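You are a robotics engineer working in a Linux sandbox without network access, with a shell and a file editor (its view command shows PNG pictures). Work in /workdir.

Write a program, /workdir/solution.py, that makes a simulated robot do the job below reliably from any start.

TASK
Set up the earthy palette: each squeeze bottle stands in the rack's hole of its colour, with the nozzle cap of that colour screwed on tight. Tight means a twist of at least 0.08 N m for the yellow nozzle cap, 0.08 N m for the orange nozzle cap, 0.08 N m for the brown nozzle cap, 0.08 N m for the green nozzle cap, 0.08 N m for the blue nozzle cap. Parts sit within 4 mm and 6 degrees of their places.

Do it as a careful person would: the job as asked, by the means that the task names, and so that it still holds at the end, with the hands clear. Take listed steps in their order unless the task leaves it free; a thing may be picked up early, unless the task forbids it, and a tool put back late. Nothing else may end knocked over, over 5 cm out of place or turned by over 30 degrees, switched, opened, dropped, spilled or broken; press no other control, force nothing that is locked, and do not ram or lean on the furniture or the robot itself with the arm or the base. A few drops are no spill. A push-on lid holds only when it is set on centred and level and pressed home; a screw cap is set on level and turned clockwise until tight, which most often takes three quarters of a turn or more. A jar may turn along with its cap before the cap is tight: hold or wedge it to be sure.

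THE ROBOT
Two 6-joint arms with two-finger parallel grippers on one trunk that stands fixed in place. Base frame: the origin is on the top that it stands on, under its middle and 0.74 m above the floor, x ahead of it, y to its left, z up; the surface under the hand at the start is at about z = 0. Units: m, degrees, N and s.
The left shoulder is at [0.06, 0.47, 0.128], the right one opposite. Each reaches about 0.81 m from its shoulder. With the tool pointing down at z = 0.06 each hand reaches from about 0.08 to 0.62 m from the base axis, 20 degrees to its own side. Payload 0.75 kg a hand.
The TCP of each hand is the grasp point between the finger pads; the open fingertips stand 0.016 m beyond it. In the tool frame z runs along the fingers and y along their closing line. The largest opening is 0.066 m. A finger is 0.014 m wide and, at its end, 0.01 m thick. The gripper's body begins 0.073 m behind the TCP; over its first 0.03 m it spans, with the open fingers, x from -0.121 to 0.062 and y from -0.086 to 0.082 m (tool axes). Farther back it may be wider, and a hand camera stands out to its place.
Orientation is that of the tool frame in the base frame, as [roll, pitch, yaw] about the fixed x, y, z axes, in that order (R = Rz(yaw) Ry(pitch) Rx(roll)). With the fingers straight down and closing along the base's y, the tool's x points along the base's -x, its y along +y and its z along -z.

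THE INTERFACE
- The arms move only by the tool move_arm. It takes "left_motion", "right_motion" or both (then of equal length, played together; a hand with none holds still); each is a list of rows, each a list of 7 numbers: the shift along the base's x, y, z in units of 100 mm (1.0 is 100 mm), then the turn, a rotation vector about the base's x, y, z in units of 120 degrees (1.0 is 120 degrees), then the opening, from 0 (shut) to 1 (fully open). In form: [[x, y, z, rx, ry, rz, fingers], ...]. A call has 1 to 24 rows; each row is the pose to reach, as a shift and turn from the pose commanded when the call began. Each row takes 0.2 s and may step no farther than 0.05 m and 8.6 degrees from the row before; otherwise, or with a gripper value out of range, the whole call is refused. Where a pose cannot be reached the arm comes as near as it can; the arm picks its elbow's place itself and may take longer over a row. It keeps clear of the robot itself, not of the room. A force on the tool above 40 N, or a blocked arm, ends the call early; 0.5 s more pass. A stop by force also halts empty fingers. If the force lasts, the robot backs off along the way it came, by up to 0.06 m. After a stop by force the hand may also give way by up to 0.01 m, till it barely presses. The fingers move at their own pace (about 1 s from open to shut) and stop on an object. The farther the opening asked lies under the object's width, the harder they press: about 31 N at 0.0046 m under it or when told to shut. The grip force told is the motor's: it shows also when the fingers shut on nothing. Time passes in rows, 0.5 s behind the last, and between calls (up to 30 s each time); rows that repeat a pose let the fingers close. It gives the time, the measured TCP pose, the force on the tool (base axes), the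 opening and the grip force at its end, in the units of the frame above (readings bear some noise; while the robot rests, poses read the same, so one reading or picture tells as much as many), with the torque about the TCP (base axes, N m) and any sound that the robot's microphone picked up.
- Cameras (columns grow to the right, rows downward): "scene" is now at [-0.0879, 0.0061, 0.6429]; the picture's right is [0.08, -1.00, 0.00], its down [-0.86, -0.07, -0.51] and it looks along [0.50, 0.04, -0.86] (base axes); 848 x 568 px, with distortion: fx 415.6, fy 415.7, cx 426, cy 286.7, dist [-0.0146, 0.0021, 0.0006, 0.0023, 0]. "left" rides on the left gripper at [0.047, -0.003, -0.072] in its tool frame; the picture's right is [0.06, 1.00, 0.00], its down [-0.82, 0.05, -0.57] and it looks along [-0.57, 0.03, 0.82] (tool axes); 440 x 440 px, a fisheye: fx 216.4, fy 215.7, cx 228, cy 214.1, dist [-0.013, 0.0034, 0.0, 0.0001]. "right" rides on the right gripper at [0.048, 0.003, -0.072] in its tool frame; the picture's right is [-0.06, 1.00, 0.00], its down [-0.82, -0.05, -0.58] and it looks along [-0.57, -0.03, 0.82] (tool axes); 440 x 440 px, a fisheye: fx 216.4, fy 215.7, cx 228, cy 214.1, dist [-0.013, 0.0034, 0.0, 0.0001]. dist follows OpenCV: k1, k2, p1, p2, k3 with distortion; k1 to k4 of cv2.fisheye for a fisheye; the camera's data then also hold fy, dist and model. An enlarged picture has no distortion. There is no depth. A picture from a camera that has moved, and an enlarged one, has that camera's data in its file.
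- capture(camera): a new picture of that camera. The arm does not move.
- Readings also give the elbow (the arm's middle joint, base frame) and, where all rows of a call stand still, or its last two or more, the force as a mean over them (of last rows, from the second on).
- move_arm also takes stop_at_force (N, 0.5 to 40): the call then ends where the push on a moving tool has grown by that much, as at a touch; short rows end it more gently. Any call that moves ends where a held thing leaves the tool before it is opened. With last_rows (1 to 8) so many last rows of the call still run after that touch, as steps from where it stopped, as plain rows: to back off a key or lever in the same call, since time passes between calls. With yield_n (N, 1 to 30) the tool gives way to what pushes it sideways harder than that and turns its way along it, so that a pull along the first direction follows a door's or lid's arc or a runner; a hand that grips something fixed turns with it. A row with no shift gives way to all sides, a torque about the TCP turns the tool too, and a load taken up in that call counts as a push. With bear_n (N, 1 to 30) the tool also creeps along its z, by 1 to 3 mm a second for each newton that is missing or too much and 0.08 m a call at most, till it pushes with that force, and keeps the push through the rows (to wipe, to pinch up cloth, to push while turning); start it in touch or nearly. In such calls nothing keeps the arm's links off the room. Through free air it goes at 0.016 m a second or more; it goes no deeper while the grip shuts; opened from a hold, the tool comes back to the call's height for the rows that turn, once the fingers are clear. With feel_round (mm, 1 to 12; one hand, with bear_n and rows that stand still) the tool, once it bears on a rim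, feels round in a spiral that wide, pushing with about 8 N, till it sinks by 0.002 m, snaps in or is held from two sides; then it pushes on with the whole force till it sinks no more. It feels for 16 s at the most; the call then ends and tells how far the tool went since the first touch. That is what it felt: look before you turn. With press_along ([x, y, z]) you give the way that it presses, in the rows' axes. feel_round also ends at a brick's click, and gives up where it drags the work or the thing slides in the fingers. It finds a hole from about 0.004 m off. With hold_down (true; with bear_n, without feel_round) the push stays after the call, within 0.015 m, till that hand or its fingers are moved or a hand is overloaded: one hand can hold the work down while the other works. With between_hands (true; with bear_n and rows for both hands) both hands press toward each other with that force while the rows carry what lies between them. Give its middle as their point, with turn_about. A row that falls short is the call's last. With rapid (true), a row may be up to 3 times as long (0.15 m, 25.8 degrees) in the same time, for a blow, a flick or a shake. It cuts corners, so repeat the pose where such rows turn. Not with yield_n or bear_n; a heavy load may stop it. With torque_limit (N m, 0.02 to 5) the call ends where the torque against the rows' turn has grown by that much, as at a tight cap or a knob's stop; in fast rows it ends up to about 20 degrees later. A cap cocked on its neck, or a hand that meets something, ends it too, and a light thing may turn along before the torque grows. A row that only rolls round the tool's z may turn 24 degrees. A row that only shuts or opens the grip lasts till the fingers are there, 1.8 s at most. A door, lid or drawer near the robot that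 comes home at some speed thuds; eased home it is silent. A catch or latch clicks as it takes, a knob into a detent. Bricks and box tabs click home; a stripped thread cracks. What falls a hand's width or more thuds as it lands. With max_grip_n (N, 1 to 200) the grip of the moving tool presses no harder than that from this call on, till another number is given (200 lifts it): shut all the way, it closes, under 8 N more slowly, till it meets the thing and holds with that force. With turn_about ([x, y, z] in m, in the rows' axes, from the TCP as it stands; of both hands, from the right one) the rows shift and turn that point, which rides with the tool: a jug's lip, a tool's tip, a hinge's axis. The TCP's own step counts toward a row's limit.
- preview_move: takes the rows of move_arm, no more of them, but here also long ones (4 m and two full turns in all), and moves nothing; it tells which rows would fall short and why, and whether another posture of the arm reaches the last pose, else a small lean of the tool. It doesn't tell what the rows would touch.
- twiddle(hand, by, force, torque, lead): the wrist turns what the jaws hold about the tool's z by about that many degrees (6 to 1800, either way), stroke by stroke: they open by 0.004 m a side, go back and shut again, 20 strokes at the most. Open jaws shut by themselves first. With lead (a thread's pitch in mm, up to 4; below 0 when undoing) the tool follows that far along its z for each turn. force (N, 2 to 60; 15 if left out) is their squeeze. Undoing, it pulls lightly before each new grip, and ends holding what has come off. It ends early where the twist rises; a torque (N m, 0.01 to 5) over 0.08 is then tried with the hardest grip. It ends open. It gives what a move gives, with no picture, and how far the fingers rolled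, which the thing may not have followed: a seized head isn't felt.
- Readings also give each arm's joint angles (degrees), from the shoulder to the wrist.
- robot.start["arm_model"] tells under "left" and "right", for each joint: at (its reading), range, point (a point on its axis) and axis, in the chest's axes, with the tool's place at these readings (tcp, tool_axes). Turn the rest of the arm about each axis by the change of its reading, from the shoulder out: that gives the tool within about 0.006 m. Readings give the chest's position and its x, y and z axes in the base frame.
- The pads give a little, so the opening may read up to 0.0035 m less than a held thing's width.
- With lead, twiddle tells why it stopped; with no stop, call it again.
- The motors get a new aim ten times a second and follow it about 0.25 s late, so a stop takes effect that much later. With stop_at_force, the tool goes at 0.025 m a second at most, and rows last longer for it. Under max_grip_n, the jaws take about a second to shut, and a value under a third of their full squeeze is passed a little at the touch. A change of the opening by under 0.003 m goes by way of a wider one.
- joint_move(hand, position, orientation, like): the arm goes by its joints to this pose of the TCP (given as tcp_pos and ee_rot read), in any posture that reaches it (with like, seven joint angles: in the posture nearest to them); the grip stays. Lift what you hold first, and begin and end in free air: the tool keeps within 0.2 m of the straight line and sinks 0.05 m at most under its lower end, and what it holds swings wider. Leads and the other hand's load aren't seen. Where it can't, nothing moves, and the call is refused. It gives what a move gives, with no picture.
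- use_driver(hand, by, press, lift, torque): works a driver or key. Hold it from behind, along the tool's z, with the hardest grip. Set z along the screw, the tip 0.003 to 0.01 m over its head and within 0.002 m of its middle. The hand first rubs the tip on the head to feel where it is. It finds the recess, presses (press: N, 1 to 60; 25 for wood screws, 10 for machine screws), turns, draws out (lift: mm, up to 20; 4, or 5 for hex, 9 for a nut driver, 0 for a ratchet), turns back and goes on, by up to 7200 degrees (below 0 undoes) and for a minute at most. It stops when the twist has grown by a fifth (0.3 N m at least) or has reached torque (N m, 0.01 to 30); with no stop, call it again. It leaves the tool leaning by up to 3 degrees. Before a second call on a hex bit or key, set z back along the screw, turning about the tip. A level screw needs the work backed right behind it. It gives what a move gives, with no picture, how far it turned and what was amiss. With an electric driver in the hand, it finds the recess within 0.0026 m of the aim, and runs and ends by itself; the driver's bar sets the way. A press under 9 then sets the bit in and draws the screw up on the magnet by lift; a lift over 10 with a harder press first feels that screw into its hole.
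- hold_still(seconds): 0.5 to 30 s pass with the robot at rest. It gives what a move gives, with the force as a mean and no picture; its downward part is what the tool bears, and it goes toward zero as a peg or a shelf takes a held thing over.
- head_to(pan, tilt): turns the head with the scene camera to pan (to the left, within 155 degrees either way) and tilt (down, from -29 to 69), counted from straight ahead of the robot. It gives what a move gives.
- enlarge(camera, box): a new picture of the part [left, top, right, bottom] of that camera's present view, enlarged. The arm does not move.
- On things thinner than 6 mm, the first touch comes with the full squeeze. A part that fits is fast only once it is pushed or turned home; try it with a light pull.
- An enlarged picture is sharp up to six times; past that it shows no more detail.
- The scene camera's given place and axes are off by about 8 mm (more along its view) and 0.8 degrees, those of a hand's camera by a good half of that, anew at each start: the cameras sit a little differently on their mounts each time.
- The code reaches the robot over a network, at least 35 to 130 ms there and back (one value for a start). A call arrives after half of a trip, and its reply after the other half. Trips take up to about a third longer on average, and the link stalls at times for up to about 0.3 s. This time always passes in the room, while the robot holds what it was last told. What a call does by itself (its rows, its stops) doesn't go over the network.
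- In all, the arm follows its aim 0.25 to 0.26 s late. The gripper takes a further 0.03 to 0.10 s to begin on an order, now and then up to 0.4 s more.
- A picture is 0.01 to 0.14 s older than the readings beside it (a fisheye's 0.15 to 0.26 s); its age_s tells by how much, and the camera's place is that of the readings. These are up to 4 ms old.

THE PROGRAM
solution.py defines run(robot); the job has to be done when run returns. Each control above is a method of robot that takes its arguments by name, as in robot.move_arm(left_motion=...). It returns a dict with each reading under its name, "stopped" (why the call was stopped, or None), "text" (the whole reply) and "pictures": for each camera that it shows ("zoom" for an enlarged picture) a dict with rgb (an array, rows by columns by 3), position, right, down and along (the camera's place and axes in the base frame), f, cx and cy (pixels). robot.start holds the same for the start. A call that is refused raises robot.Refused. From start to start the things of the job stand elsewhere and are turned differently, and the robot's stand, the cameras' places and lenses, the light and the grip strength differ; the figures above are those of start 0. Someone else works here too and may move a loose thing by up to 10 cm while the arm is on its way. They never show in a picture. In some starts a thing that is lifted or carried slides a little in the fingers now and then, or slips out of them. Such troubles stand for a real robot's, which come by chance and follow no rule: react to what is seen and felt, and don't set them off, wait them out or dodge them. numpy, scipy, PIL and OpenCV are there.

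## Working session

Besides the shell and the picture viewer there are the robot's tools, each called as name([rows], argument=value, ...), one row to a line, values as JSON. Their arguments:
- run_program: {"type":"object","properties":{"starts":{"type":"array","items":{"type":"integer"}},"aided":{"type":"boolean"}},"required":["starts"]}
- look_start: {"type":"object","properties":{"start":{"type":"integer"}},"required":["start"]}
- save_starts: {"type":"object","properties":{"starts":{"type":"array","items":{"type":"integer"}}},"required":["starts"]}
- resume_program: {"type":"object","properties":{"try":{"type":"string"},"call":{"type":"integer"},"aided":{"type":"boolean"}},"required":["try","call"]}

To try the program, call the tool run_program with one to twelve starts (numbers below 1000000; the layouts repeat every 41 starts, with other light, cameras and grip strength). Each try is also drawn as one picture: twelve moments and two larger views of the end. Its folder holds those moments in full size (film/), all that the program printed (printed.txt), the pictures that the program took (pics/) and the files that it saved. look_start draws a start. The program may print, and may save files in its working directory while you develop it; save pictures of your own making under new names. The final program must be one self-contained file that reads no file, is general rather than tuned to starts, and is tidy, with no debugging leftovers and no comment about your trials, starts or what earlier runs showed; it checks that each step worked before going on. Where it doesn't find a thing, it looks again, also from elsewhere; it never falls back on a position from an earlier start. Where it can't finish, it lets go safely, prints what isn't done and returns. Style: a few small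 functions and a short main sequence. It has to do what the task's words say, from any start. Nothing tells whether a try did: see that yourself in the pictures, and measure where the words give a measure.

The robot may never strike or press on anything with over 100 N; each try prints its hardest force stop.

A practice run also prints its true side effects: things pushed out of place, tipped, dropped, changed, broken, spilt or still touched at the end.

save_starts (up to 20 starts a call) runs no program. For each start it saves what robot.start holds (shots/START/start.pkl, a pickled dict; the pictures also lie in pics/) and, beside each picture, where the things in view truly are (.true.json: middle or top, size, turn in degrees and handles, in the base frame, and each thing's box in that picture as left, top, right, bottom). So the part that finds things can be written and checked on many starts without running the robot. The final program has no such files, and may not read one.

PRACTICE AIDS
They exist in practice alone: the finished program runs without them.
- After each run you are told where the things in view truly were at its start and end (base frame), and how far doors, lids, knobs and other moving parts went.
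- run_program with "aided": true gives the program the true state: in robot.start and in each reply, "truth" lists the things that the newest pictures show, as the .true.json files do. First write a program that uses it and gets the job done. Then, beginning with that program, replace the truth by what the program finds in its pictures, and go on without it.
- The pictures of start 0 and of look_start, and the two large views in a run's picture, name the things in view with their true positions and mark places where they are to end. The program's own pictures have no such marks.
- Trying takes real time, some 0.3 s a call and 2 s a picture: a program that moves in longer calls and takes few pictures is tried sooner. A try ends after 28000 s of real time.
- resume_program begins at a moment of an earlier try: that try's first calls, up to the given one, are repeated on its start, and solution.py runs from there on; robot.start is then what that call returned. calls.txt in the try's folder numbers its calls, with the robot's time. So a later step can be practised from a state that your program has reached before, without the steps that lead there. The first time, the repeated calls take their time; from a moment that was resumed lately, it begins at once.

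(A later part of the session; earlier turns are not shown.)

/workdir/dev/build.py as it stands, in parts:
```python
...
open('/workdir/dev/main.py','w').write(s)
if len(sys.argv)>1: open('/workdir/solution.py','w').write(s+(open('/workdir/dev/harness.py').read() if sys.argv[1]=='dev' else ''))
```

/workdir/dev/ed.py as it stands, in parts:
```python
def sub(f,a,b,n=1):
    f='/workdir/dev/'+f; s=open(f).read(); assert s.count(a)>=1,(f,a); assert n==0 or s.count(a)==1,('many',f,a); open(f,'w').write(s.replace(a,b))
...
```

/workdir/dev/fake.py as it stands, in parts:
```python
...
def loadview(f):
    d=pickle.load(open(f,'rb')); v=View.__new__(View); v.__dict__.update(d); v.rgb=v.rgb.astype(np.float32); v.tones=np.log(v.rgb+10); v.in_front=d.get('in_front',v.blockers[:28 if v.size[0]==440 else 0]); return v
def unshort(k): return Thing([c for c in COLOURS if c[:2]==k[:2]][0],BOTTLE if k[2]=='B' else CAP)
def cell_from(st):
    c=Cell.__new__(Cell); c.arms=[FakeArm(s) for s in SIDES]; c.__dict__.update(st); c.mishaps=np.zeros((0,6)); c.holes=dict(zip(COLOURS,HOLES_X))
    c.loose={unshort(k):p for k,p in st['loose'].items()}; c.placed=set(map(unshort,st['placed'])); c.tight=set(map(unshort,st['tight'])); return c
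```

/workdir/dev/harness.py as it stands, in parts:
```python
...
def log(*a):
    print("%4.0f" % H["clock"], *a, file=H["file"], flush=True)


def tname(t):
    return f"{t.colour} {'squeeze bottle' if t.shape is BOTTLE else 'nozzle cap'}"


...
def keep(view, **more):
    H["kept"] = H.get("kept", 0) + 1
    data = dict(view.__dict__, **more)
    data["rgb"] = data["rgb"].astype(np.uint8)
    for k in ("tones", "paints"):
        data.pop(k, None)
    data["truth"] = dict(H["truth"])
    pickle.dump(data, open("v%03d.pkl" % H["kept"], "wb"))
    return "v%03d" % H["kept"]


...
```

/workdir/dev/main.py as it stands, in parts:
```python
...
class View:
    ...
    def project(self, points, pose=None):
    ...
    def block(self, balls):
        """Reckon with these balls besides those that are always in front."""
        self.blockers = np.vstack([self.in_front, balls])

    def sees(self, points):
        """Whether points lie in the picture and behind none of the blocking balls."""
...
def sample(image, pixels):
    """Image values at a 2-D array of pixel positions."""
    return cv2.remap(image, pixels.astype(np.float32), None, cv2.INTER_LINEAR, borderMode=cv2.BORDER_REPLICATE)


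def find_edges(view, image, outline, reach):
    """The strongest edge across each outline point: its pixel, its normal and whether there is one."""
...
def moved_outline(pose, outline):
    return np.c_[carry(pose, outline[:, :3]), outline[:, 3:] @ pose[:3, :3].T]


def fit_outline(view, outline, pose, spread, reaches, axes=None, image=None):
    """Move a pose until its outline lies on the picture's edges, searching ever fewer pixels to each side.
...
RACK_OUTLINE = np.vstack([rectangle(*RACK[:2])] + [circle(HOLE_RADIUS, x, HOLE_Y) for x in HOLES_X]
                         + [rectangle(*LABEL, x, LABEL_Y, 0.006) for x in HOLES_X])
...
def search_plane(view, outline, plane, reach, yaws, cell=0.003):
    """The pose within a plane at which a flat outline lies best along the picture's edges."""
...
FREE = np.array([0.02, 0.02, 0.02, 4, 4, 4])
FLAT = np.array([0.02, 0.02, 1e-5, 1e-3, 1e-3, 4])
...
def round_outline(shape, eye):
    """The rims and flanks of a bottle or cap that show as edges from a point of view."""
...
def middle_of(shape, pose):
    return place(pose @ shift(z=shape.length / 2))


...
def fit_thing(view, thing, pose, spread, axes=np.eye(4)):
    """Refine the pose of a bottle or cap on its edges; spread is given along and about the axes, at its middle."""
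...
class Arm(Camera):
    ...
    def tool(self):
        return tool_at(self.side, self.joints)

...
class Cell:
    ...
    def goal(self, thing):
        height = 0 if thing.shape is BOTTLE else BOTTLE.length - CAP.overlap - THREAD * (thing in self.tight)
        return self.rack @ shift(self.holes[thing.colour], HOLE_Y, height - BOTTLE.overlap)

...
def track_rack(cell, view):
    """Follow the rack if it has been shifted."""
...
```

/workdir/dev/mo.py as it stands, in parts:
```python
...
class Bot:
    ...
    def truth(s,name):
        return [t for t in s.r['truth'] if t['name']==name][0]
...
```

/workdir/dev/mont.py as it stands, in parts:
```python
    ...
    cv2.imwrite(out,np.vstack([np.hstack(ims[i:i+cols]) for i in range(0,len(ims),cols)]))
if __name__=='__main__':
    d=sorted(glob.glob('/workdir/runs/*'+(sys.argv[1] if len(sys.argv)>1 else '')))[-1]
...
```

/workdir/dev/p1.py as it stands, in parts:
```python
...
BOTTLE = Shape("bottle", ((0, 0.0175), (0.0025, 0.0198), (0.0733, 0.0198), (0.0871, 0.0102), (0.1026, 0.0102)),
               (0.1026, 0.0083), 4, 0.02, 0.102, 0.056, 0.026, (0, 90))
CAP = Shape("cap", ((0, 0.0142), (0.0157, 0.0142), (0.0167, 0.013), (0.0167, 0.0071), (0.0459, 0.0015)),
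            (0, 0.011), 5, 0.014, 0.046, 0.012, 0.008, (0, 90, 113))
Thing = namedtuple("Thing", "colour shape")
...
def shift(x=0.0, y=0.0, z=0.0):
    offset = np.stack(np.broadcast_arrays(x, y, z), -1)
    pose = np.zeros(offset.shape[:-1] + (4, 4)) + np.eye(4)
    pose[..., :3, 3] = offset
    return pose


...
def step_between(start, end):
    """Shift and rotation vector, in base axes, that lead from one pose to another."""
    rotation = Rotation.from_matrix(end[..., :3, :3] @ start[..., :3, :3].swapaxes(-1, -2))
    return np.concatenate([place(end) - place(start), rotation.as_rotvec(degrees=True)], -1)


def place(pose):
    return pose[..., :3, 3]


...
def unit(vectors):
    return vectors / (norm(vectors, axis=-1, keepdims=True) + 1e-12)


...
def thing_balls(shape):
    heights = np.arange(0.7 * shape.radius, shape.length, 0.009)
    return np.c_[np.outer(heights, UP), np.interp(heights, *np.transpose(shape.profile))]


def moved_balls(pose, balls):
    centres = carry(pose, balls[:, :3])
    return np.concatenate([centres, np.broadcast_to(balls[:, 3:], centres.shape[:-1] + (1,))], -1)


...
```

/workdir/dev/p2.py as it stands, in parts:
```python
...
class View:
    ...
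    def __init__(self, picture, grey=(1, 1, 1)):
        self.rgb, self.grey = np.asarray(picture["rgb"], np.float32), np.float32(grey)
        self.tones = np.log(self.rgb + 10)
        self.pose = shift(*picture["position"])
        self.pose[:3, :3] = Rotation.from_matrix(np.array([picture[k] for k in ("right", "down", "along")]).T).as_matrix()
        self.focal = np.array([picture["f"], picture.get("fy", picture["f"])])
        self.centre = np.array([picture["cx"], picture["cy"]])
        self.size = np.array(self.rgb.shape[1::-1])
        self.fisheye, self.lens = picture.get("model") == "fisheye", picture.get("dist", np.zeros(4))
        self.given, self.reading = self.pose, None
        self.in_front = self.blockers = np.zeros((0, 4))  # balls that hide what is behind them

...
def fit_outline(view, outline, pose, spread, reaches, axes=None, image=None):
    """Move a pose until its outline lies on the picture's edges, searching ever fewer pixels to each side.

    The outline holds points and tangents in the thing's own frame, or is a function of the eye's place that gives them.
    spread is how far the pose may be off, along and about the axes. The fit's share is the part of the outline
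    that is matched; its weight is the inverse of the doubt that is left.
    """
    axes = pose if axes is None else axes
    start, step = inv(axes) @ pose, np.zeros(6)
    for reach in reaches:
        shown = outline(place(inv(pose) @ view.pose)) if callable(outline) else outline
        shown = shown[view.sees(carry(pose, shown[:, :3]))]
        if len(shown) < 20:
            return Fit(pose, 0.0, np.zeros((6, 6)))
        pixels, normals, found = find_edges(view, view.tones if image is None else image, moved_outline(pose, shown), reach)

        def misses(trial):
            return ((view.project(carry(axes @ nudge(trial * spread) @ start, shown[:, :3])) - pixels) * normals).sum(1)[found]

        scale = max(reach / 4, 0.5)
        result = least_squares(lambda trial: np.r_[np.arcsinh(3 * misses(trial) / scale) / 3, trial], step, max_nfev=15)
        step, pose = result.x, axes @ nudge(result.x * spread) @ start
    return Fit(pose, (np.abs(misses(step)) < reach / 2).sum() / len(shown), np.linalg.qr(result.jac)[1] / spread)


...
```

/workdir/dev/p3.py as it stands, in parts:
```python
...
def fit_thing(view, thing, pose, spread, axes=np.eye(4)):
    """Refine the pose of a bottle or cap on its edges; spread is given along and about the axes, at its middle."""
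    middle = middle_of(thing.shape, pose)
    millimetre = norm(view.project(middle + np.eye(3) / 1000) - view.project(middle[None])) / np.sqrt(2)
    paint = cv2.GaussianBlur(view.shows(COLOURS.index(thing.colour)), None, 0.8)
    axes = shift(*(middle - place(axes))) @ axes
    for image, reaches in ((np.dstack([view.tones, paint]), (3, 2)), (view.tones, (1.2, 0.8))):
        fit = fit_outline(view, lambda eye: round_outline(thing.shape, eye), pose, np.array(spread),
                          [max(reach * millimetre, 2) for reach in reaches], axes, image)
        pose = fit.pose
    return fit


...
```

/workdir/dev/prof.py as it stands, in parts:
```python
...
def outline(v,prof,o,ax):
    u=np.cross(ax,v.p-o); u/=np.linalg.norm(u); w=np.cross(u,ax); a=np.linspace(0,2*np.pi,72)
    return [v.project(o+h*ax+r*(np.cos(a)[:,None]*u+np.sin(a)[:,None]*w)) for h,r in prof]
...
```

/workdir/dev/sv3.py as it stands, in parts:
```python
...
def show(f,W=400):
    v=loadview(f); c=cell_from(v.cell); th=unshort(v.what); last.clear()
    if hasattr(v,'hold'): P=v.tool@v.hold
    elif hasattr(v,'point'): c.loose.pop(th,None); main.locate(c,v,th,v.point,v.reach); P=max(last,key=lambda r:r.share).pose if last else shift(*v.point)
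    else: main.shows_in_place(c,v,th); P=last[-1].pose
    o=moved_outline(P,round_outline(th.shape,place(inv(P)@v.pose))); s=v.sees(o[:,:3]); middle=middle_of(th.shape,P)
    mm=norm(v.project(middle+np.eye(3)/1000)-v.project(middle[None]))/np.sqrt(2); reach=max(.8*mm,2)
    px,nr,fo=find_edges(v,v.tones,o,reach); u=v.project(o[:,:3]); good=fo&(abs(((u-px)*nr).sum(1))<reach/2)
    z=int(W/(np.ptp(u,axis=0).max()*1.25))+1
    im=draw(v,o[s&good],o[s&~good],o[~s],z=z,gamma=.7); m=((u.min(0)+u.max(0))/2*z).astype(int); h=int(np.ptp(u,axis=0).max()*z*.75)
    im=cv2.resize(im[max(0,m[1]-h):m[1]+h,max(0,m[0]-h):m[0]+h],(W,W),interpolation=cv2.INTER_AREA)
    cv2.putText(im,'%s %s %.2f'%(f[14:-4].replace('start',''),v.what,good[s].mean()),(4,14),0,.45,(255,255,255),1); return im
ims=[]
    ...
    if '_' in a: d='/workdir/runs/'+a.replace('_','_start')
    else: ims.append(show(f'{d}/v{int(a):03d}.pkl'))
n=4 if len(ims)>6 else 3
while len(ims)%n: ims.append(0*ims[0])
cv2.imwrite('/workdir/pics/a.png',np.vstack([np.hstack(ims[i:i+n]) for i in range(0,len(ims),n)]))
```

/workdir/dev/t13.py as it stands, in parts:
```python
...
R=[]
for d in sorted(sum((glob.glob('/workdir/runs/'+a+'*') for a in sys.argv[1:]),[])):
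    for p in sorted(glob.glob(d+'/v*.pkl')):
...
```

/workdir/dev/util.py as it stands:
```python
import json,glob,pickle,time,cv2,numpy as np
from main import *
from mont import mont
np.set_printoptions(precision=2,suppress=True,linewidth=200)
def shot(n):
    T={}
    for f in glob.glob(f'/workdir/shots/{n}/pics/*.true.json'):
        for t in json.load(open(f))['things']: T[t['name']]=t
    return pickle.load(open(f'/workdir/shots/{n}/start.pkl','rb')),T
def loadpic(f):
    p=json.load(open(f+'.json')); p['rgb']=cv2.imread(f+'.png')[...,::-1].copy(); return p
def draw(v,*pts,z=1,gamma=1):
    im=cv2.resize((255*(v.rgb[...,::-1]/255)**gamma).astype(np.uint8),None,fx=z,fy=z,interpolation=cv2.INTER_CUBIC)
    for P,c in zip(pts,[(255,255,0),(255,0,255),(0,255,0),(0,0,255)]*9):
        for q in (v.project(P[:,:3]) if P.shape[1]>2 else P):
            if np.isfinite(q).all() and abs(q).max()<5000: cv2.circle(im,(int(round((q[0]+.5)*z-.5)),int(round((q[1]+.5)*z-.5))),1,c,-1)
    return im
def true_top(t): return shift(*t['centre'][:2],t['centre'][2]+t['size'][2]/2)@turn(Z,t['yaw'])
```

```bash
cd /workdir; cat dev/t6.out; grep -v "spin\|locate" runs/032_start11/log.txt | sed -n '5,200p' | cut -c1-170 | grep -n "neck\|SETB\|MOVE\|sink" | head -70
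```

```text
0 28s far 0.512 12 brB_:18 yeC>:6 orC>:5  
1 33s far 0.530 12 yeC>:5 orC>:5  
2 49s far 0.459 13 blB_>L:10 brC>:5 grC>:5  
3 69s far 0.537 15 yeB_>L:11 yeB_>:8 brC_>:10 grC>:5 blC>:5  
4 64s far 0.490 13 blC>:5 yeC_>L:13 yeC_>:10  
5 31s far 0.502 12 blB:9 yeC>:5 orC>:5  
6 52s far 0.548 12 grB_>L:10 grB_>:8 yeC_>:15 LEFT [('green', 'cap', array([0.44, 0.01]), np.float64(0.0))]
7 31s far 0.526 12 yeC>:5 orC>:8  
8 62s far 0.504 12 yeC_>:18 grC>:5 blC>:5 LEFT [('brown', 'cap', array([ 0.15, -0.26]), np.float64(-97.0))]
9 30s far 0.520 13 grB_:8 yeC>:5 orC>:5 grC>:5  
10 28s far 0.524 13 grB>:5 orC>:6 grC>:5  
11 40s far 0.547 13 orC>:9 yeC_>L:12 yeC_>:10  
12 28s far 0.538 13 blB:8 yeC>:5 orC>:5 grC>:5  
13 37s far 0.530 14 blB:14 orB_>L:10 yeC_>:8 orC>:5 grC>:5  
14 42s far 0.552 15 blB_>:11 yeC>:5 brC_>:18 grC_>:13 blC_>:11  
15 33s far 0.509 12 yeC>:5 orC>:5  
16 38s far 0.466 13 orB_>L:10 grC>:5 blC>:5  
17 106s far 0.530 11 yeC>:5 orC>:6 brC_>:17 LEFT [('green', 'bottle', array([0.23, 0.48]), np.float64(-126.0)), ('green', 'cap', array([ 0.53, -0.37]), np.float64(140.0))]
18 25s far 0.514 12 blB>:5 yeC>:6  
19 107s far 0.416 11 yeC>:5 orC>:4 brC>:4 LEFT [('blue', 'bottle', array([0.6 , 0.33]), np.float64(-171.0)), ('blue', 'cap', array([ 0.53, -0.28]), np.float64(112.0))]
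20 32s far 0.534 13 blB>:4 yeC>:5 grC:15 orC_>:16  
21 28s far 0.546 13 brC>:9 grC>:5 blC>:5  
5: 127 MOVE yeB left cost 2.2 home lean 0 tilts [10. 10.] real 180
7: 167    sink True [-0.1 -0.2  0.5] 
8: 174 MOVE orB right cost 2.6 home lean 0 tilts [20. 20.] real 209
10: 202    sink True [-0.6 -0.3 -0.4] 
11: 209 MOVE blB right cost 4.2 home lean 0 tilts [40. 40.] real 243
13: 237    sink True [ 0.3  0.3 -0.1] 
14: 244 MOVE grB left cost 5.8 home lean 0 tilts [40. 40.] real 274
16: 275    sink True [-0.2 -0.1  0.9] 
17: 283 MOVE brB left cost 6.6 home lean 0 tilts [20. 20.] real 307
19: 308    sink True [-0.1 -0.5  2.9] 
20: 315 MOVE blC right cost 2.1 home lean 0 tilts [0. 0.] real 339
22: 329    neck [-2.3  1.2 -0.4] tilt 0/0 off hole [ 1.   0.7 -0.4] rack [ 1.5 -4.9  0.   0.  -0.  -1. ]
23: 338    sink True [0.2 0.4 0.2] true rel [-1.  0. 66.] tilts 0 0
26: 394 MOVE brC right cost 3.3 home lean 0 tilts [0. 0.] real 412
28: 410    neck [ 0.7  1.  -0.5] tilt 0/0 off hole [ 0.1  0.7 -0.5] rack [ 1.1 -5.1  0.   0.  -0.  -1.1]
29: 417    sink True [ 0.3 -0.4  0.3] true rel [ 0.  0. 66.] tilts 0 0
32: 474 MOVE grC right cost 4.3 home lean 0 tilts [0. 0.] real 476
34: 489    neck [-0.   0.7 -0.4] tilt 1/0 off hole [-0.9  0.4 -0.4] rack [ 2.3 -4.   0.   0.  -0.  -1.1]
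35: 498    sink True [0.1 0.1 0.2] true rel [-1.  0. 66.] tilts 1 1
38: 556 MOVE orC right cost 9.0 [235.  60.  14.] lean 0 tilts [20. 20.] real 555
40: 595 MOVE orC left cost 6.2 home lean 0 tilts [0. 0.] real 583
42: 608 SETBACK the orange bottle is not seen in its hole
44: 615 MOVE orC left cost 7.1 [385. 255.  14.] lean 0 tilts [-1.  0.] real 613
46: 634 MOVE orC left cost 6.1 home lean 0 tilts [0. 0.] real 631
48: 646 SETBACK the orange bottle is not seen in its hole
50: 653 MOVE orC left cost 7.1 [415. 285.  14.] lean 0 tilts [-1.  0.] real 657
52: 671 MOVE orC left cost 6.1 home lean 0 tilts [0. 0.] real 671
54: 684 SETBACK the orange bottle is not seen in its hole
56: 690 MOVE orC left cost 7.1 [385. 255.  14.] lean 0 tilts [-1.  0.] real 703
58: 709 MOVE orC left cost 6.1 home lean 0 tilts [0. 0.] real 718
60: 723 SETBACK the orange bottle is not seen in its hole
62: 730 MOVE orC left cost 7.1 [400. 285.  14.] lean 0 tilts [-1.  0.] real 743
64: 748 MOVE orC left cost 6.1 home lean 0 tilts [0. 0.] real 758
66: 761 SETBACK the orange bottle is not seen in its hole
68: 768 MOVE orC left cost 7.2 [385. 255.  14.] lean 0 tilts [-1.  0.] real 785
70: 788 MOVE orC left cost 6.1 home lean 0 tilts [0. 0.] real 801
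72: 800 SETBACK the orange bottle is not seen in its hole
74: 807 MOVE orC left cost 7.2 [385. 255.  14.] lean 0 tilts [-1.  0.] real 826
76: 825 MOVE orC left cost 6.1 home lean 0 tilts [0. 0.] real 841
78: 838 SETBACK the orange bottle is not seen in its hole
80: 846 MOVE orC left cost 7.2 [385. 255.  14.] lean 0 tilts [-1.  0.] real 867
82: 865 MOVE orC left cost 6.1 home lean 0 tilts [0. 0.] real 883
84: 877 SETBACK the orange bottle is not seen in its hole
96:    target = cell.goal(thing) if shape is BOTTLE else neck_of(cell, view, thing)
100:  File "solution.py", line 1239, in neck_of
```

```bash
cd /workdir/dev; grep "hold" ../runs/032_start11/log.txt | tail -16 | cut -c1-150; cat > sv4.py <<'EOF'
from fake import *
import sys,main
# neck fits on hold views
def neck(f,W=420,spread=(0.001,0.001,0.0003,0.3,0.3,1)):
    v=loadview(f); c=cell_from(v.cell); th=unshort(v.what); b=Thing(th.colour,BOTTLE)
    v.in_front=np.vstack([v.in_front[:28],moved_balls(v.tool@v.hold,thing_balls(th.shape))]); track_rack(c,v); v.block(c.thing_balls(b))
    fit=fit_thing(v,b,c.goal(b),spread); P=fit.pose; tb=v.truth[th.colour+' squeeze bottle']; tc=v.truth[th.colour+' nozzle cap']
    err=((middle_of(CAP,v.tool@v.hold)-middle_of(BOTTLE,P))-(np.array(tc['centre'])-tb['centre']))*1000
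    o=moved_outline(P,round_outline(BOTTLE,place(inv(P)@v.pose))); s=v.sees(o[:,:3]); middle=middle_of(BOTTLE,P)
    px,nr,fo=find_edges(v,v.tones,o,2); u=v.project(o[:,:3]); good=fo&(abs(((u-px)*nr).sum(1))<1)
    z=4; im=draw(v,o[s&good],o[s&~good],o[~s],z=z,gamma=.7); m=((u.min(0)+u.max(0))/2*z).astype(int); h=int(np.ptp(u,axis=0).max()*z*.85)
    im=cv2.resize(im[max(0,m[1]-h):m[1]+h,max(0,m[0]-h):m[0]+h],(W,W),interpolation=cv2.INTER_AREA)
    cv2.putText(im,'%s %s %.2f'%(f[14:-4].replace('start',''),v.what,fit.share),(4,14),0,.45,(255,255,255),1); return im,fit.share,err,s.sum()
if __name__=='__main__':
    ims=[]
    for a in sys.argv[1:]:
        if '_' in a: d='/workdir/runs/'+a.replace('_','_start')
        else: im,sh,e,n=neck(f'{d}/v{int(a):03d}.pkl'); ims.append(im); print(a,sh,e,n)
    while len(ims)%3: ims.append(0*ims[0])
    cv2.imwrite('/workdir/pics/a.png',np.vstack([np.hstack(ims[i:i+3]) for i in range(0,len(ims),3)]))
EOF
```

```text
 582    hold [3.2 2.9 0.6] tilt 1/0 pinch [-0.1  2.2 11.5] [-18.4   0.1 -54.2] True v044
 608    hold [-0.3 -2.3 -1.6] tilt 10/10 pinch [-2.  -0.7 10. ] [ -0.2  -0.4 -57.3] True v046
 624    hold [ 7.5 -2.  -2.6] tilt 2/2 pinch [-1.3 -0.9  9.7] [ -0.6  -0.5 -57.3] True v047
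 646    hold [-0.4 -0.8 -2.2] tilt 14/10 pinch [-1.7 -1.3 10.4] [  3.9  -0.1 -57.2] True v049
 661    hold [ 7.6 -1.9 -1.7] tilt 1/2 pinch [-1.7 -0.9 11.4] [  0.1  -0.4 -57.3] True v050
 684    hold [-0.5 -2.2 -2. ] tilt 10/10 pinch [-1.1 -1.3  8.5] [ -0.3   0.2 -57.3] True v052
 700    hold [ 7.2 -1.2 -1.7] tilt 2/2 pinch [-0.8 -1.3  9.6] [ -0.4  -0.4 -57.3] True v053
 723    hold [ 1.1 -2.6 -2.8] tilt 9/10 pinch [-1.8 -1.2  9.4] [ -0.5  -0.5 -57.3] True v055
 738    hold [ 7.9 -2.  -1.8] tilt 2/2 pinch [-1.5 -1.3  9.6] [ -0.2  -0.6 -57.3] True v056
 761    hold [-1.7 -1.2 -2.1] tilt 9/9 pinch [-1.  -1.9 11.1] [ -0.2   0.3 -57.3] True v058
 777    hold [ 7.  -1.6 -2.3] tilt 3/2 pinch [-1.3 -1.4 12.4] [ -0.9  -0.3 -57.3] True v059
 800    hold [ 1.7 -1.6 -2.5] tilt 9/9 pinch [-0.8 -1.   9.5] [ -0.8  -0.3 -57.3] True v061
 815    hold [ 7.1 -1.5 -2.5] tilt 2/2 pinch [-0.7 -0.7 10.6] [ -0.5  -0.6 -57.3] True v062
 838    hold [-1.7 -0.6 -2. ] tilt 9/9 pinch [-0.4 -1.4  7.9] [  0.2  -0.  -57.3] True v064
 855    hold [ 7.  -1.1 -1.5] tilt 2/2 pinch [-0.2 -0.7  9. ] [ -0.2  -0.5 -57.3] True v065
 877    hold [ 1.6 -1.4 -2.5] tilt 8/8 pinch [-1.6 -0.9  9.1] [ -0.2  -0.3 -57.3] True v067
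```

```bash
cd /workdir/dev; OMP_NUM_THREADS=1 python sv4.py 032_11 46 49 52 61 37 41
```

```text
46 0.2823529411764706 [-2.03 -1.08 -1.45] 170
49 0.3333333333333333 [-2.16 -0.2  -2.13] 171
52 0.30409356725146197 [-1.34 -0.75 -1.9 ] 171
61 0.32941176470588235 [-1.06 -1.76 -2.48] 170Traceback (most recent call last):
  File "/workdir/dev/sv4.py", line 18, in <module>
    else: im,sh,e,n=neck(f'{d}/v{int(a):03d}.pkl'); ims.append(im); print(a,sh,e,n)
                    ~~~~^^^^^^^^^^^^^^^^^^^^^^^^^^
  File "/workdir/dev/sv4.py", line 6, in neck
    v.in_front=np.vstack([v.in_front[:28],moved_balls(v.tool@v.hold,thing_balls(th.shape))]); track_rack(c,v); v.block(c.thing_balls(b))
                                                      ^^^^^^
AttributeError: 'View' object has no attribute 'tool'
```

View /workdir/pics/a.png

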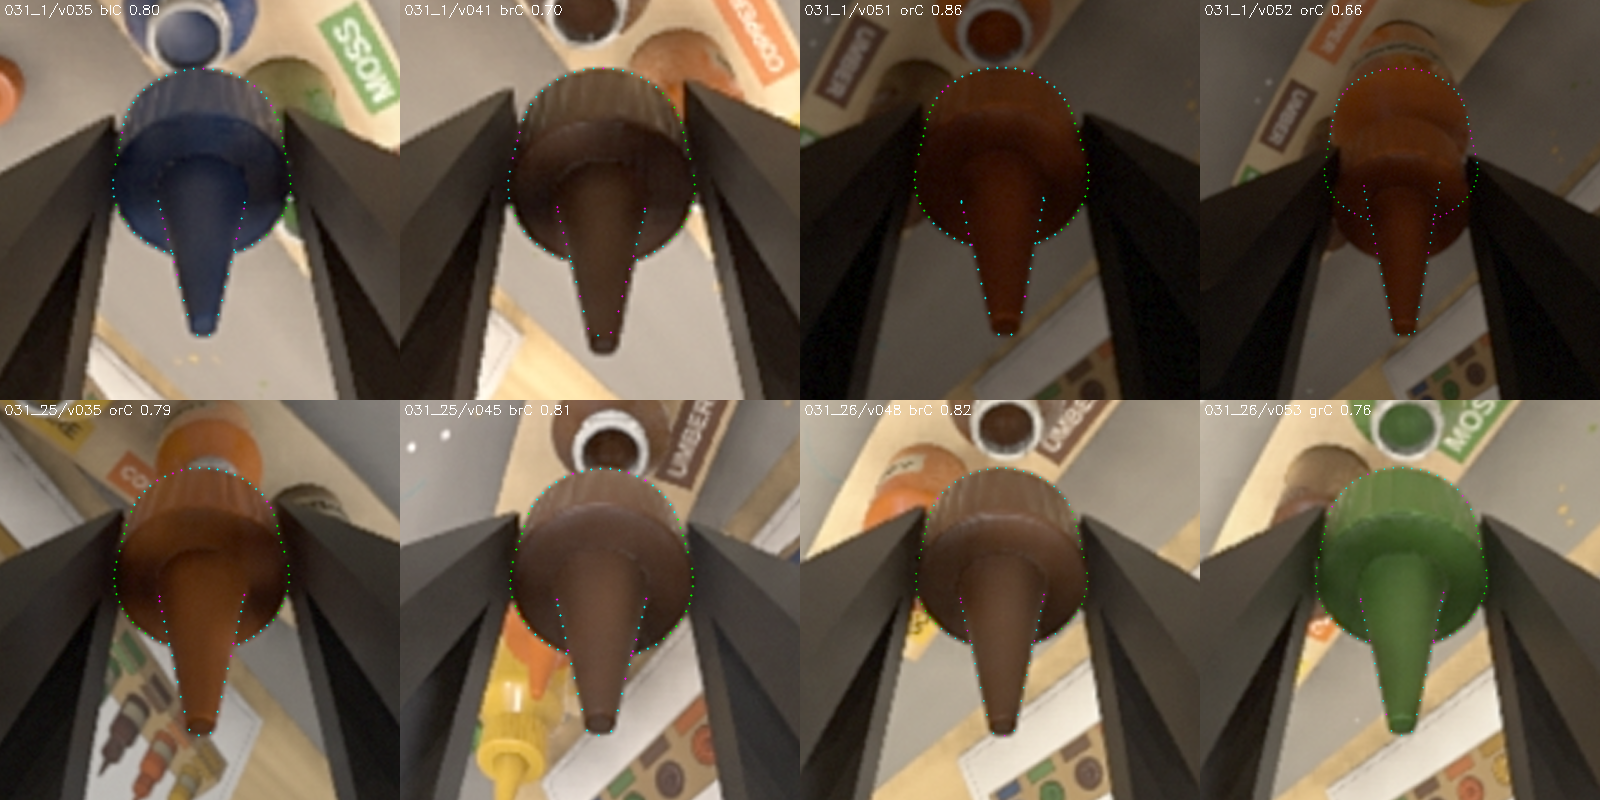

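```bash
cd /workdir/dev; OMP_NUM_THREADS=1 python sv4.py 032_11 46 49 52 $(grep -B1 neck ../runs/032_start11/log.txt | grep hold | sed 's/.*v0//' | head -3)
```

```text
46 0.2823529411764706 [-2.03 -1.08 -1.45] 170
49 0.3333333333333333 [-2.16 -0.2  -2.13] 171
52 0.30409356725146197 [-1.34 -0.75 -1.9 ] 171
35 0.6871508379888268 [ 1.55 -0.63 -0.1 ] 179
38 0.7134831460674157 [-0.11  0.19  0.35] 178
41 0.6114285714285714 [ 0.09  0.31 -0.3 ] 175
```

View /workdir/pics/a.png

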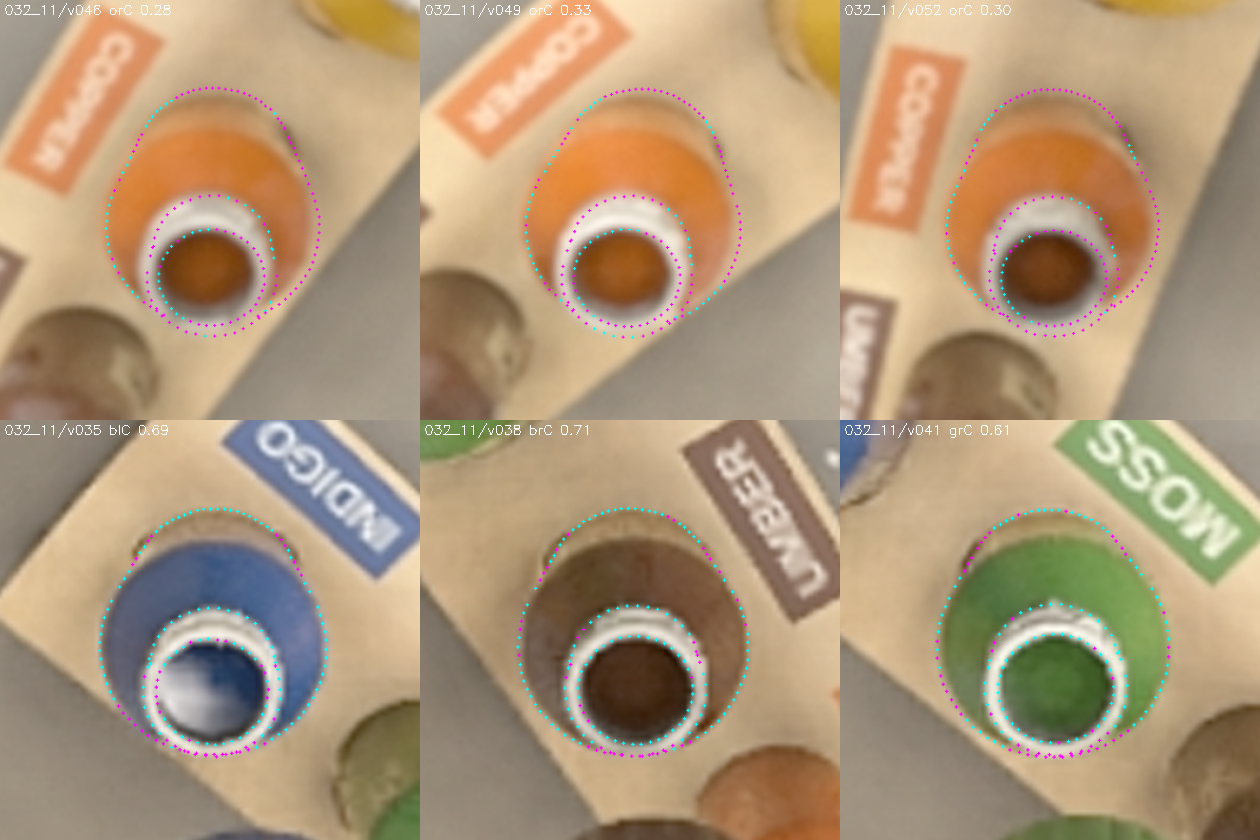

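```bash
cd /workdir/dev; head -8 ../runs/032_start11/log.txt | cut -c1-220; cat > t15.py <<'EOF'
from fake import *
import sys
for k in (46,49,52,35,38,41):
    v=loadview('/workdir/runs/032_start11/v%03d.pkl'%k); c=cell_from(v.cell); th=unshort(v.what); b=Thing(th.colour,BOTTLE)
    v.in_front=np.vstack([v.in_front[:28],moved_balls(v.tool@v.hold,thing_balls(th.shape))]); v.block(c.thing_balls()); r0=c.rack
    f=fit_outline(v,RACK_OUTLINE,c.rack,FREE,(6,4,2,1.5)); g=fit_outline(v,RACK_OUTLINE,c.rack,FLAT,(4,2,1.5))
    print(k,'rack free %.2f'%f.share,step_between(r0,f.pose)*[1e3,1e3,1e3,1,1,1],'flat %.2f'%g.share,(step_between(r0,g.pose)*1e3)[:2])
    v.block(c.thing_balls(b)); f=fit_thing(v,b,c.goal(b),(.002,.002,.005,.5,.5,1)); print('    bottle %.2f'%f.share,step_between(c.goal(b),f.pose)*[1e3,1e3,1e3,1,1,1], v.focal)
v=loadview('/workdir/runs/032_start11/v046.pkl'); c=cell_from(v.cell)
cv2.imwrite('/workdir/pics/a.png',draw(v,moved_outline(c.rack,RACK_OUTLINE),z=2))
EOF
OMP_NUM_THREADS=1 python t15.py
```

```text
   4   find_rack 0.73 [-3.5  4.9 13.9 -0.2 -0.2  0.5]
  17   find_rack 0.53 [-6.  16.4 -8.9  1.3  1.2  3.4]
  74   find_rack 0.81 [-6.1  3.4  1.4  1.5 -0.2  0.5]
 127   sightings  0.89:0.4 0.62:0.5 0.56:1.0 0.49:1.6 0.60:2.7 0.59:2.9 0.51:3.0 0.79:3.0 0.78:3.0 0.77:2.9 0.77:2.9 0.73:2.9 0.77:2.9 holes ok True
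 127   cal scene [  3.9  -1.5 -15.    0.3  -0.3  -1.5] [137.4 121.  104.3]
 127   cal left [-1.8 -0.1 -0.6  2.  -2.8  2.5  0.4  1.6  1.9 -0.2  0.   0.2] [146.6 135.5 118.6]
 127   cal right [-0.8  0.4 -0.7 -0.5  1.9  0.1  2.9 -2.7  1.8 -0.1  0.2  0. ] [151.5 139.6 122.3]
 127   rack [ 1.5 -5.4  0.   0.  -0.  -1.1] board [ 1.8 -4.7  7. ] leaflet [ -83.7   -6.3 -133. ] table [ -50. -685.  740.  580.]
46 rack free 0.86 [-0.01 -1.94 -0.99 -0.21 -3.58  0.26] flat 0.71 [ 0.32 -1.72]
    bottle 0.24 [ 0.62 -0.86 -2.67 -0.28 -0.2  -0.  ] [216.4 215.7]
49 rack free 0.71 [ 0.09 -1.75 -1.01  0.1  -2.16  0.2 ] flat 0.60 [ 0.27 -1.15]
    bottle 0.34 [ 0.54 -1.63  0.4  -0.46 -0.72  0.  ] [216.4 215.7]
52 rack free 0.87 [-1.28 -2.34 -0.24 -0.26 -4.08  0.13] flat 0.76 [-0.79 -1.71]
    bottle 0.24 [ 0.16 -0.86 -3.04 -0.01 -0.1   0.  ] [216.4 215.7]
35 rack free 0.90 [-0.7  -0.01  0.86  0.39 -1.06 -0.25] flat 0.86 [-0.71  0.03]
    bottle 0.67 [-0.15  1.01 -3.65 -0.08  0.44 -0.  ] [216.4 215.7]
38 rack free 0.90 [-0.91  0.09  0.25  0.11 -1.48 -0.18] flat 0.87 [-0.78 -0.03]
    bottle 0.66 [-0.98  1.17 -4.28 -0.24  0.44 -0.  ] [216.4 215.7]
41 rack free 0.86 [ 0.    0.16  0.21  0.22 -0.8   0.03] flat 0.86 [0.05 0.31]
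    bottle 0.71 [-0.08  1.5  -3.37  0.11 -0.1  -0.  ] [216.4 215.7]
```

View /workdir/pics/a.png

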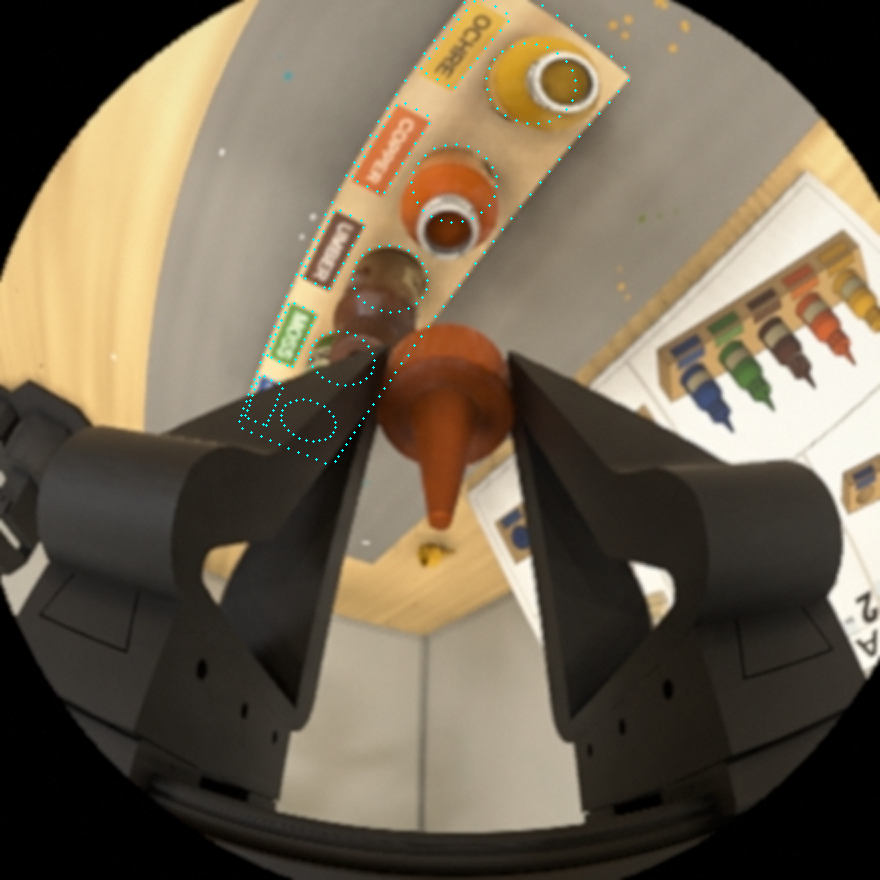

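```bash
cd /workdir/dev; cat fitdims.py; cat > t16.py <<'EOF'
from fake import *
import sys,main
orig=main.find_edges
def make(gamma):
    def fe(view,image,outline,reach):
        if gamma==0 or image.shape[2]==4 or reach>3.5: return orig(view,image,outline,reach)
        image=255*(view.rgb/255)**gamma
        pixels = view.project(outline[:, :3])
        along = unit(view.project(outline[:, :3] + 1e-4 * outline[:, 3:]) - pixels)
        across, steps = along[:, ::-1] * [1, -1], np.arange(-reach - 1.5, reach + 1.6, 0.5)
        lines = pixels[:, None] + steps[:, None] * across[:, None]
        profile = sum(sample(image, lines + side * along[:, None]) for side in (-1, 0, 1)) / 3
        profile=profile/(profile.mean(1,keepdims=True)+10/gamma**2)/gamma
        slope, steps = norm(profile[:, 4:] - profile[:, :-4], axis=-1), steps[2:-2]
        best = np.clip((slope * np.exp(-0.5 * (steps / reach) ** 2)).argmax(1), 1, len(steps) - 2)
        before, peak, after = (slope[np.arange(len(best)), best + k] for k in (-1, 0, 1))
        offset = steps[best] + 0.5 * np.clip((before - after) / (2 * (before - 2 * peak + after) - 1e-6), -1, 1)
        return pixels + offset[:, None] * across, across, (peak > 0.08) & (peak >= before) & (peak >= after)
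    return fe
if __name__=='__main__':
  for d in sorted(glob.glob('/workdir/runs/032_*')+glob.glob('/workdir/runs/031_*')):
    V=[loadview(p) for p in sorted(glob.glob(d+'/v*.pkl'))]; tr=true_top(V[0].truth['paint bottle rack']); out=[]
    cal=[v for v in V if not hasattr(v,'what') and v.fisheye][:12]
    if len(cal)<12: continue
    P=[fit_outline(v,RACK_OUTLINE,search_plane(v,RACK_OUTLINE,tr,.035,range(-8,9,2)),FREE,(10,6,4,2,1.5)).pose for v in cal]
    for g in (0,1,2.2):
        main.find_edges=make(g); s=[main.fit_outline(v,RACK_OUTLINE,p,FREE,(2,1.5,1)).share for v,p in zip(cal,P)]; out.append([np.mean(s[:6]),np.mean(s[6:])])
    main.find_edges=orig
    print(d[14:],np.array(out).T.round(2).tolist())
EOF
OMP_NUM_THREADS=1 python t16.py; tail -8 t6.out
```

```text
from fake import *
import sys
def mk(kind,p):
    p=np.array(p)/1000
    if kind=='B': return BOTTLE._replace(profile=((0,p[0]),(.0025,p[1]),(p[2],p[1]),(p[3],p[4]),(p[5],p[4])),bore=(p[5],p[6]))
    return CAP._replace(profile=((0,p[0]),(p[1]-.001,p[0]),(p[1],p[2]),(p[1],p[3]),(p[4],p[5])),painted=5)
P0={'B':[17.5,20,73.5,87.5,10.3,102,8.6],'C':[14,17.3,13,6.5,45.5,1.8]}
files=[f for a in sys.argv[2:] for f in sorted(glob.glob(a))]; kind=sys.argv[1]; V=[]
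for f in files:
    v=loadview(f)
    if not hasattr(v,'point') or v.what[2]!=kind: continue
    th=unshort(v.what); t=v.truth[f"{th.colour} {'squeeze bottle' if th.shape is BOTTLE else 'nozzle cap'}"]
    if t['tilt']: continue
    v.blockers=v.blockers; c=cell_from(v.cell); fr=place(c.rack)-true_top(v.truth['paint bottle rack'])[:3,3]
    P=shift(*(t['centre']+fr))@shift(z=-th.shape.length/2); P=shift(z=round(P[2,3]/.014)*.014-P[2,3])@P
    V.append([v,th,P])
p=np.array(P0[kind],float); print(len(V))
for it in range(4):
    sh=mk(kind,p); rows=[]
    for e in V:
        v,th,P=e; th=Thing(th.colour,sh); fit=fit_thing(v,th,P,(.003,.003,.0007,.3,.3,1)); e[2]=P=levelled(fit.pose,P[2,3]); 
        eye=place(inv(fit.pose)@v.pose); o=round_outline(sh,eye); o=o[v.sees(carry(fit.pose,o[:,:3]))]
        mm=v.focal[0]/norm(eye)/1000; px,nr,fo=find_edges(v,v.tones,moved_outline(fit.pose,o),max(1.2*mm,1.5))
        rows.append((v,fit.pose,o[fo],px[fo],nr[fo],mm,fit.share))
    def deform(o,q):
        a,b=mk(kind,p),mk(kind,q); A=np.array([*a.profile,a.bore]); B=np.array([*b.profile,b.bore]); hr=np.c_[o[:,2],norm(o[:,:2],axis=1)]
        out=hr.copy(); best=np.full(len(o),9.)
        for i,j in [(i,i+1) for i in range(len(A)-2)]+[(len(A)-1,len(A)-1)]:
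            d=A[j]-A[i]; t=np.clip((hr-A[i])@d/(d@d+1e-12),0,1)[:,None]; g=norm(hr-A[i]-t*d,axis=1); k=g<best-1e-7; best[k]=g[k]; out[k]=(B[i]+t*(B[j]-B[i]))[k]
        return np.c_[unit(o[:,:2])*out[:,1:],out[:,0]]
    n=len(p)
    def res(x):
        r=[(x[:n]-P0[kind])/3]
        for i,(v,P,o,px,nr,mm,_) in enumerate(rows):
            s=x[n+3*i:n+3*i+3]; r+=[((v.project(carry(shift(*s/1000)@P,deform(o,x[:n])))-px)*nr).sum(1)/mm,[s[2]/2]]
        return np.concatenate(r)
    s=least_squares(res,np.r_[p,np.zeros(3*len(rows))],loss='cauchy',f_scale=.3,max_nfev=10); p=s.x[:n]; print(p,np.array([r[-1] for r in rows]))
031_start1 [[0.39, 0.56, 0.8], [0.57, 0.73, 0.88]]
031_start15 [[0.47, 0.66, 0.89], [0.4, 0.58, 0.92]]
031_start20 [[0.55, 0.81, 0.93], [0.52, 0.76, 0.89]]
031_start25 [[0.48, 0.74, 0.93], [0.44, 0.64, 0.87]]
031_start26 [[0.49, 0.7, 0.9], [0.42, 0.54, 0.76]]
032_start1 [[0.4, 0.56, 0.78], [0.56, 0.73, 0.87]]
032_start11 [[0.4, 0.53, 0.81], [0.61, 0.8, 0.88]]
032_start15 [[0.47, 0.67, 0.89], [0.39, 0.52, 0.84]]
032_start20 [[0.56, 0.75, 0.89], [0.53, 0.79, 0.94]]
032_start4 [[0.42, 0.57, 0.83], [0.43, 0.57, 0.85]]
18 25s far 0.514 12 blB>:5 yeC>:6  
19 107s far 0.416 11 yeC>:5 orC>:4 brC>:4 LEFT [('blue', 'bottle', array([0.6 , 0.33]), np.float64(-171.0)), ('blue', 'cap', array([ 0.53, -0.28]), np.float64(112.0))]
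20 32s far 0.534 13 blB>:4 yeC>:5 grC:15 orC_>:16  
21 28s far 0.546 13 brC>:9 grC>:5 blC>:5  
22 87s far 0.547 10 yeC>:5 orC>:9 brC_>:17 LEFT [('blue', 'bottle', array([0.56, 0.31]), np.float64(-24.0)), ('green', 'cap', array([0.44, 0.  ]), np.float64(0.0)), ('blue', 'cap', array([ 0.27, -0.45]), np.float64(0.0))]
23 47s far 0.511 15 orB:9 yeB_>L:11 yeB_>:8 orC>:5 grC>:5 blC>:5  
24 32s far 0.546 13 blB:15 yeC>:5 orC>:5 brC_>:16  
25 36s far 0.547 14 yeC>:5 brC>:5 grC>:5 blC>:5  
```

```bash
cd /workdir/dev; OMP_NUM_THREADS=1 python bench.py 030 031 032 > /tmp/b0.txt 2>&1 &
cd /workdir/dev; sleep 3; cat > e3.py <<'EOF'
from ed import *
sub('p2.py','''        self.tones = np.log(self.rgb + 10)
''','''        self.tones, self.light = np.log(self.rgb + 10), (self.rgb / 255) ** 2.2  # blur is even only in the light itself
''')
sub('p2.py','''    slope, steps = norm(profile[:, 4:] - profile[:, :-4], axis=-1), steps[2:-2]
''','''    slope, steps = norm((profile[:, 4:] - profile[:, :-4]) / (profile.mean(1, keepdims=True) + 0.008), axis=-1), steps[2:-2]
''')
sub('p2.py','(peak > 0.08)','(peak > 0.17)')
sub('p2.py','view.tones if image is None','view.light if image is None')
sub('p3.py','((np.dstack([view.tones, paint]), (3, 2)), (view.tones, (1.2, 0.8)))','((np.dstack([view.light, paint + 0.1]), (3, 2)), (view.light, (1.2, 0.8)))')
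sub('fake.py','v.tones=np.log(v.rgb+10);','v.tones=np.log(v.rgb+10); v.light=(v.rgb/255)**2.2;')
sub('harness.py','("tones", "paints")','("tones", "paints", "light")')
for f in ('fitdims.py','sv3.py','sv4.py'): sub(f,'v.tones','v.light')
sub('fitdims.py','levelled(fit.pose,P[2,3])','shift(*place(fit.pose)[:2],P[2,3])')
sub('fitdims.py',"if not hasattr(v,'point') or","if not hasattr(v,'point') or not v.fisheye or")
EOF
python e3.py; python build.py; OMP_NUM_THREADS=1 python fitdims.py B '/workdir/runs/032_*/v*.pkl' | cut -c1-200;  OMP_NUM_THREADS=1 python fitdims.py C '/workdir/runs/032_*/v*.pkl' | cut -c1-200; wait; cat /tmp/b0.txt
```

```text
31
[ 17.5   19.93  73.42  87.48  10.29 102.2    8.56] [0.77 0.63 0.46 0.7  0.59 0.14 0.64 0.64 0.08 0.38 0.51 0.73 0.69 0.67 0.66 0.71 0.72 0.76 0.73 0.62 0.79 0.68 0.72 0.42 0.73 0.57 0.56 0.59 0.62 0.6
[ 17.5   19.87  73.52  87.2   10.26 102.34   8.53] [0.78 0.71 0.62 0.71 0.61 0.23 0.69 0.72 0.1  0.72 0.79 0.77 0.71 0.69 0.71 0.77 0.79 0.8  0.79 0.69 0.83 0.72 0.73 0.74 0.73 0.59 0.57 0.64 0.63 0.7
[ 17.5   19.84  73.57  87.12  10.24 102.45   8.52] [0.72 0.63 0.59 0.72 0.62 0.24 0.72 0.79 0.12 0.72 0.83 0.76 0.71 0.72 0.72 0.76 0.76 0.85 0.74 0.67 0.82 0.73 0.76 0.75 0.77 0.53 0.56 0.67 0.67 0.7
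[ 17.5   19.81  73.64  87.12  10.22 102.52   8.5 ] [0.75 0.63 0.54 0.78 0.58 0.25 0.71 0.75 0.1  0.75 0.8  0.72 0.75 0.71 0.73 0.78 0.72 0.81 0.74 0.69 0.83 0.75 0.78 0.74 0.72 0.67 0.52 0.69 0.66 0.7
42
[14.09 17.19 13.    6.76 45.96  1.68] [0.77 0.76 0.84 0.6  0.7  0.71 0.63 0.84 0.28 0.38 0.78 0.59 0.1  0.17 0.26 0.18 0.12 0.19 0.19 0.6  0.65 0.76 0.71 0.78 0.58 0.64 0.72 0.78 0.56 0.71 0.64 0.68 0
 0.81 0.82 0.76]
[14.16 17.1  13.    6.93 46.26  1.59] [0.75 0.72 0.78 0.59 0.68 0.75 0.53 0.84 0.24 0.33 0.8  0.4  0.17 0.17 0.31 0.17 0.12 0.21 0.23 0.65 0.71 0.78 0.8  0.76 0.58 0.79 0.81 0.81 0.72 0.74 0.61 0.69 0
 0.91 0.78 0.87]
[14.19 17.09 13.    7.   46.45  1.56] [0.75 0.79 0.76 0.57 0.66 0.71 0.57 0.89 0.17 0.29 0.8  0.51 0.62 0.07 0.5  0.73 0.16 0.61 0.23 0.65 0.72 0.78 0.8  0.69 0.51 0.89 0.82 0.85 0.73 0.78 0.69 0.81 0
 0.86 0.81 0.87]
[14.23 17.01 13.    7.08 46.52  1.53] [0.77 0.83 0.78 0.68 0.68 0.75 0.52 0.88 0.16 0.32 0.81 0.57 0.72 0.18 0.5  0.76 0.57 0.59 0.24 0.64 0.72 0.71 0.74 0.81 0.59 0.68 0.77 0.82 0.69 0.75 0.65 0.84 0
 0.86 0.83 0.87]
ok 336 [0.45 0.48 0.6  0.77 0.9  0.97]
none 12 [0.   0.   0.   0.05 0.28 0.37]
ok 030_start11/v026 yeB H 0.48 9
ok 030_start11/v030 brB H 0.51 5
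ok 030_start5/v025 orB H 0.55 3
ok 030_start5/v027 orB H 0.46 3
ok 030_start5/v029 orB H 0.50 3
ok 030_start5/v033 brB H 0.51 2
ok 030_start5/v037 blB H 0.54 3
miss 030_start7/v027 blB z 0.33 52
WRONG 030_start7/v042 blB z 0.47 56
ok 031_start1/v030 grB H 0.54 2
WRONG 031_start1/v061 orC S 0.50 30
WRONG 031_start1/v062 orC H 0.45 40
WRONG 031_start1/v064 orC S 0.52 30
WRONG 031_start1/v065 orC H 0.52 21
WRONG 031_start20/v025 yeB S 0.45 14
WRONG 031_start20/v029 blB S 0.46 38
miss 031_start20/v035 yeB H 0.17 18
WRONG 031_start20/v037 yeB S 0.43 13
miss 031_start20/v038 yeB H 0.19 18
miss 031_start20/v040 yeB S 0.41 16
ok 031_start20/v041 yeB H 0.54 6
miss 031_start20/v045 orB H 0.36 7
miss 031_start20/v046 orB H 0.35 1
miss 031_start20/v048 orB H 0.39 7
miss 031_start20/v049 orB H 0.35 4
miss 031_start20/v051 orB H 0.38 8
miss 031_start20/v052 orB H 0.41 3
miss 031_start20/v054 orB H 0.42 8
ok 031_start20/v055 orB H 0.45 12
ok 032_start1/v026 yeB H 0.47 2
ok 032_start1/v028 yeB H 0.48 4
ok 032_start1/v032 grB H 0.46 2
ok 032_start11/v032 brB H 0.51 5
ok 032_start15/v030 blB H 0.46 1
ok 032_start15/v045 yeC H 0.51 1
ok 032_start4/v027 blB H 0.49 3
ok 032_start4/v035 orB H 0.54 1
ok 032_start4/v041 orB H 0.51 2
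ok 032_start4/v050 brB H 0.47 3
miss 032_start4/v070 blC H 0.00 2
miss 032_start4/v072 blC H 0.00 3
1.05 s each
```

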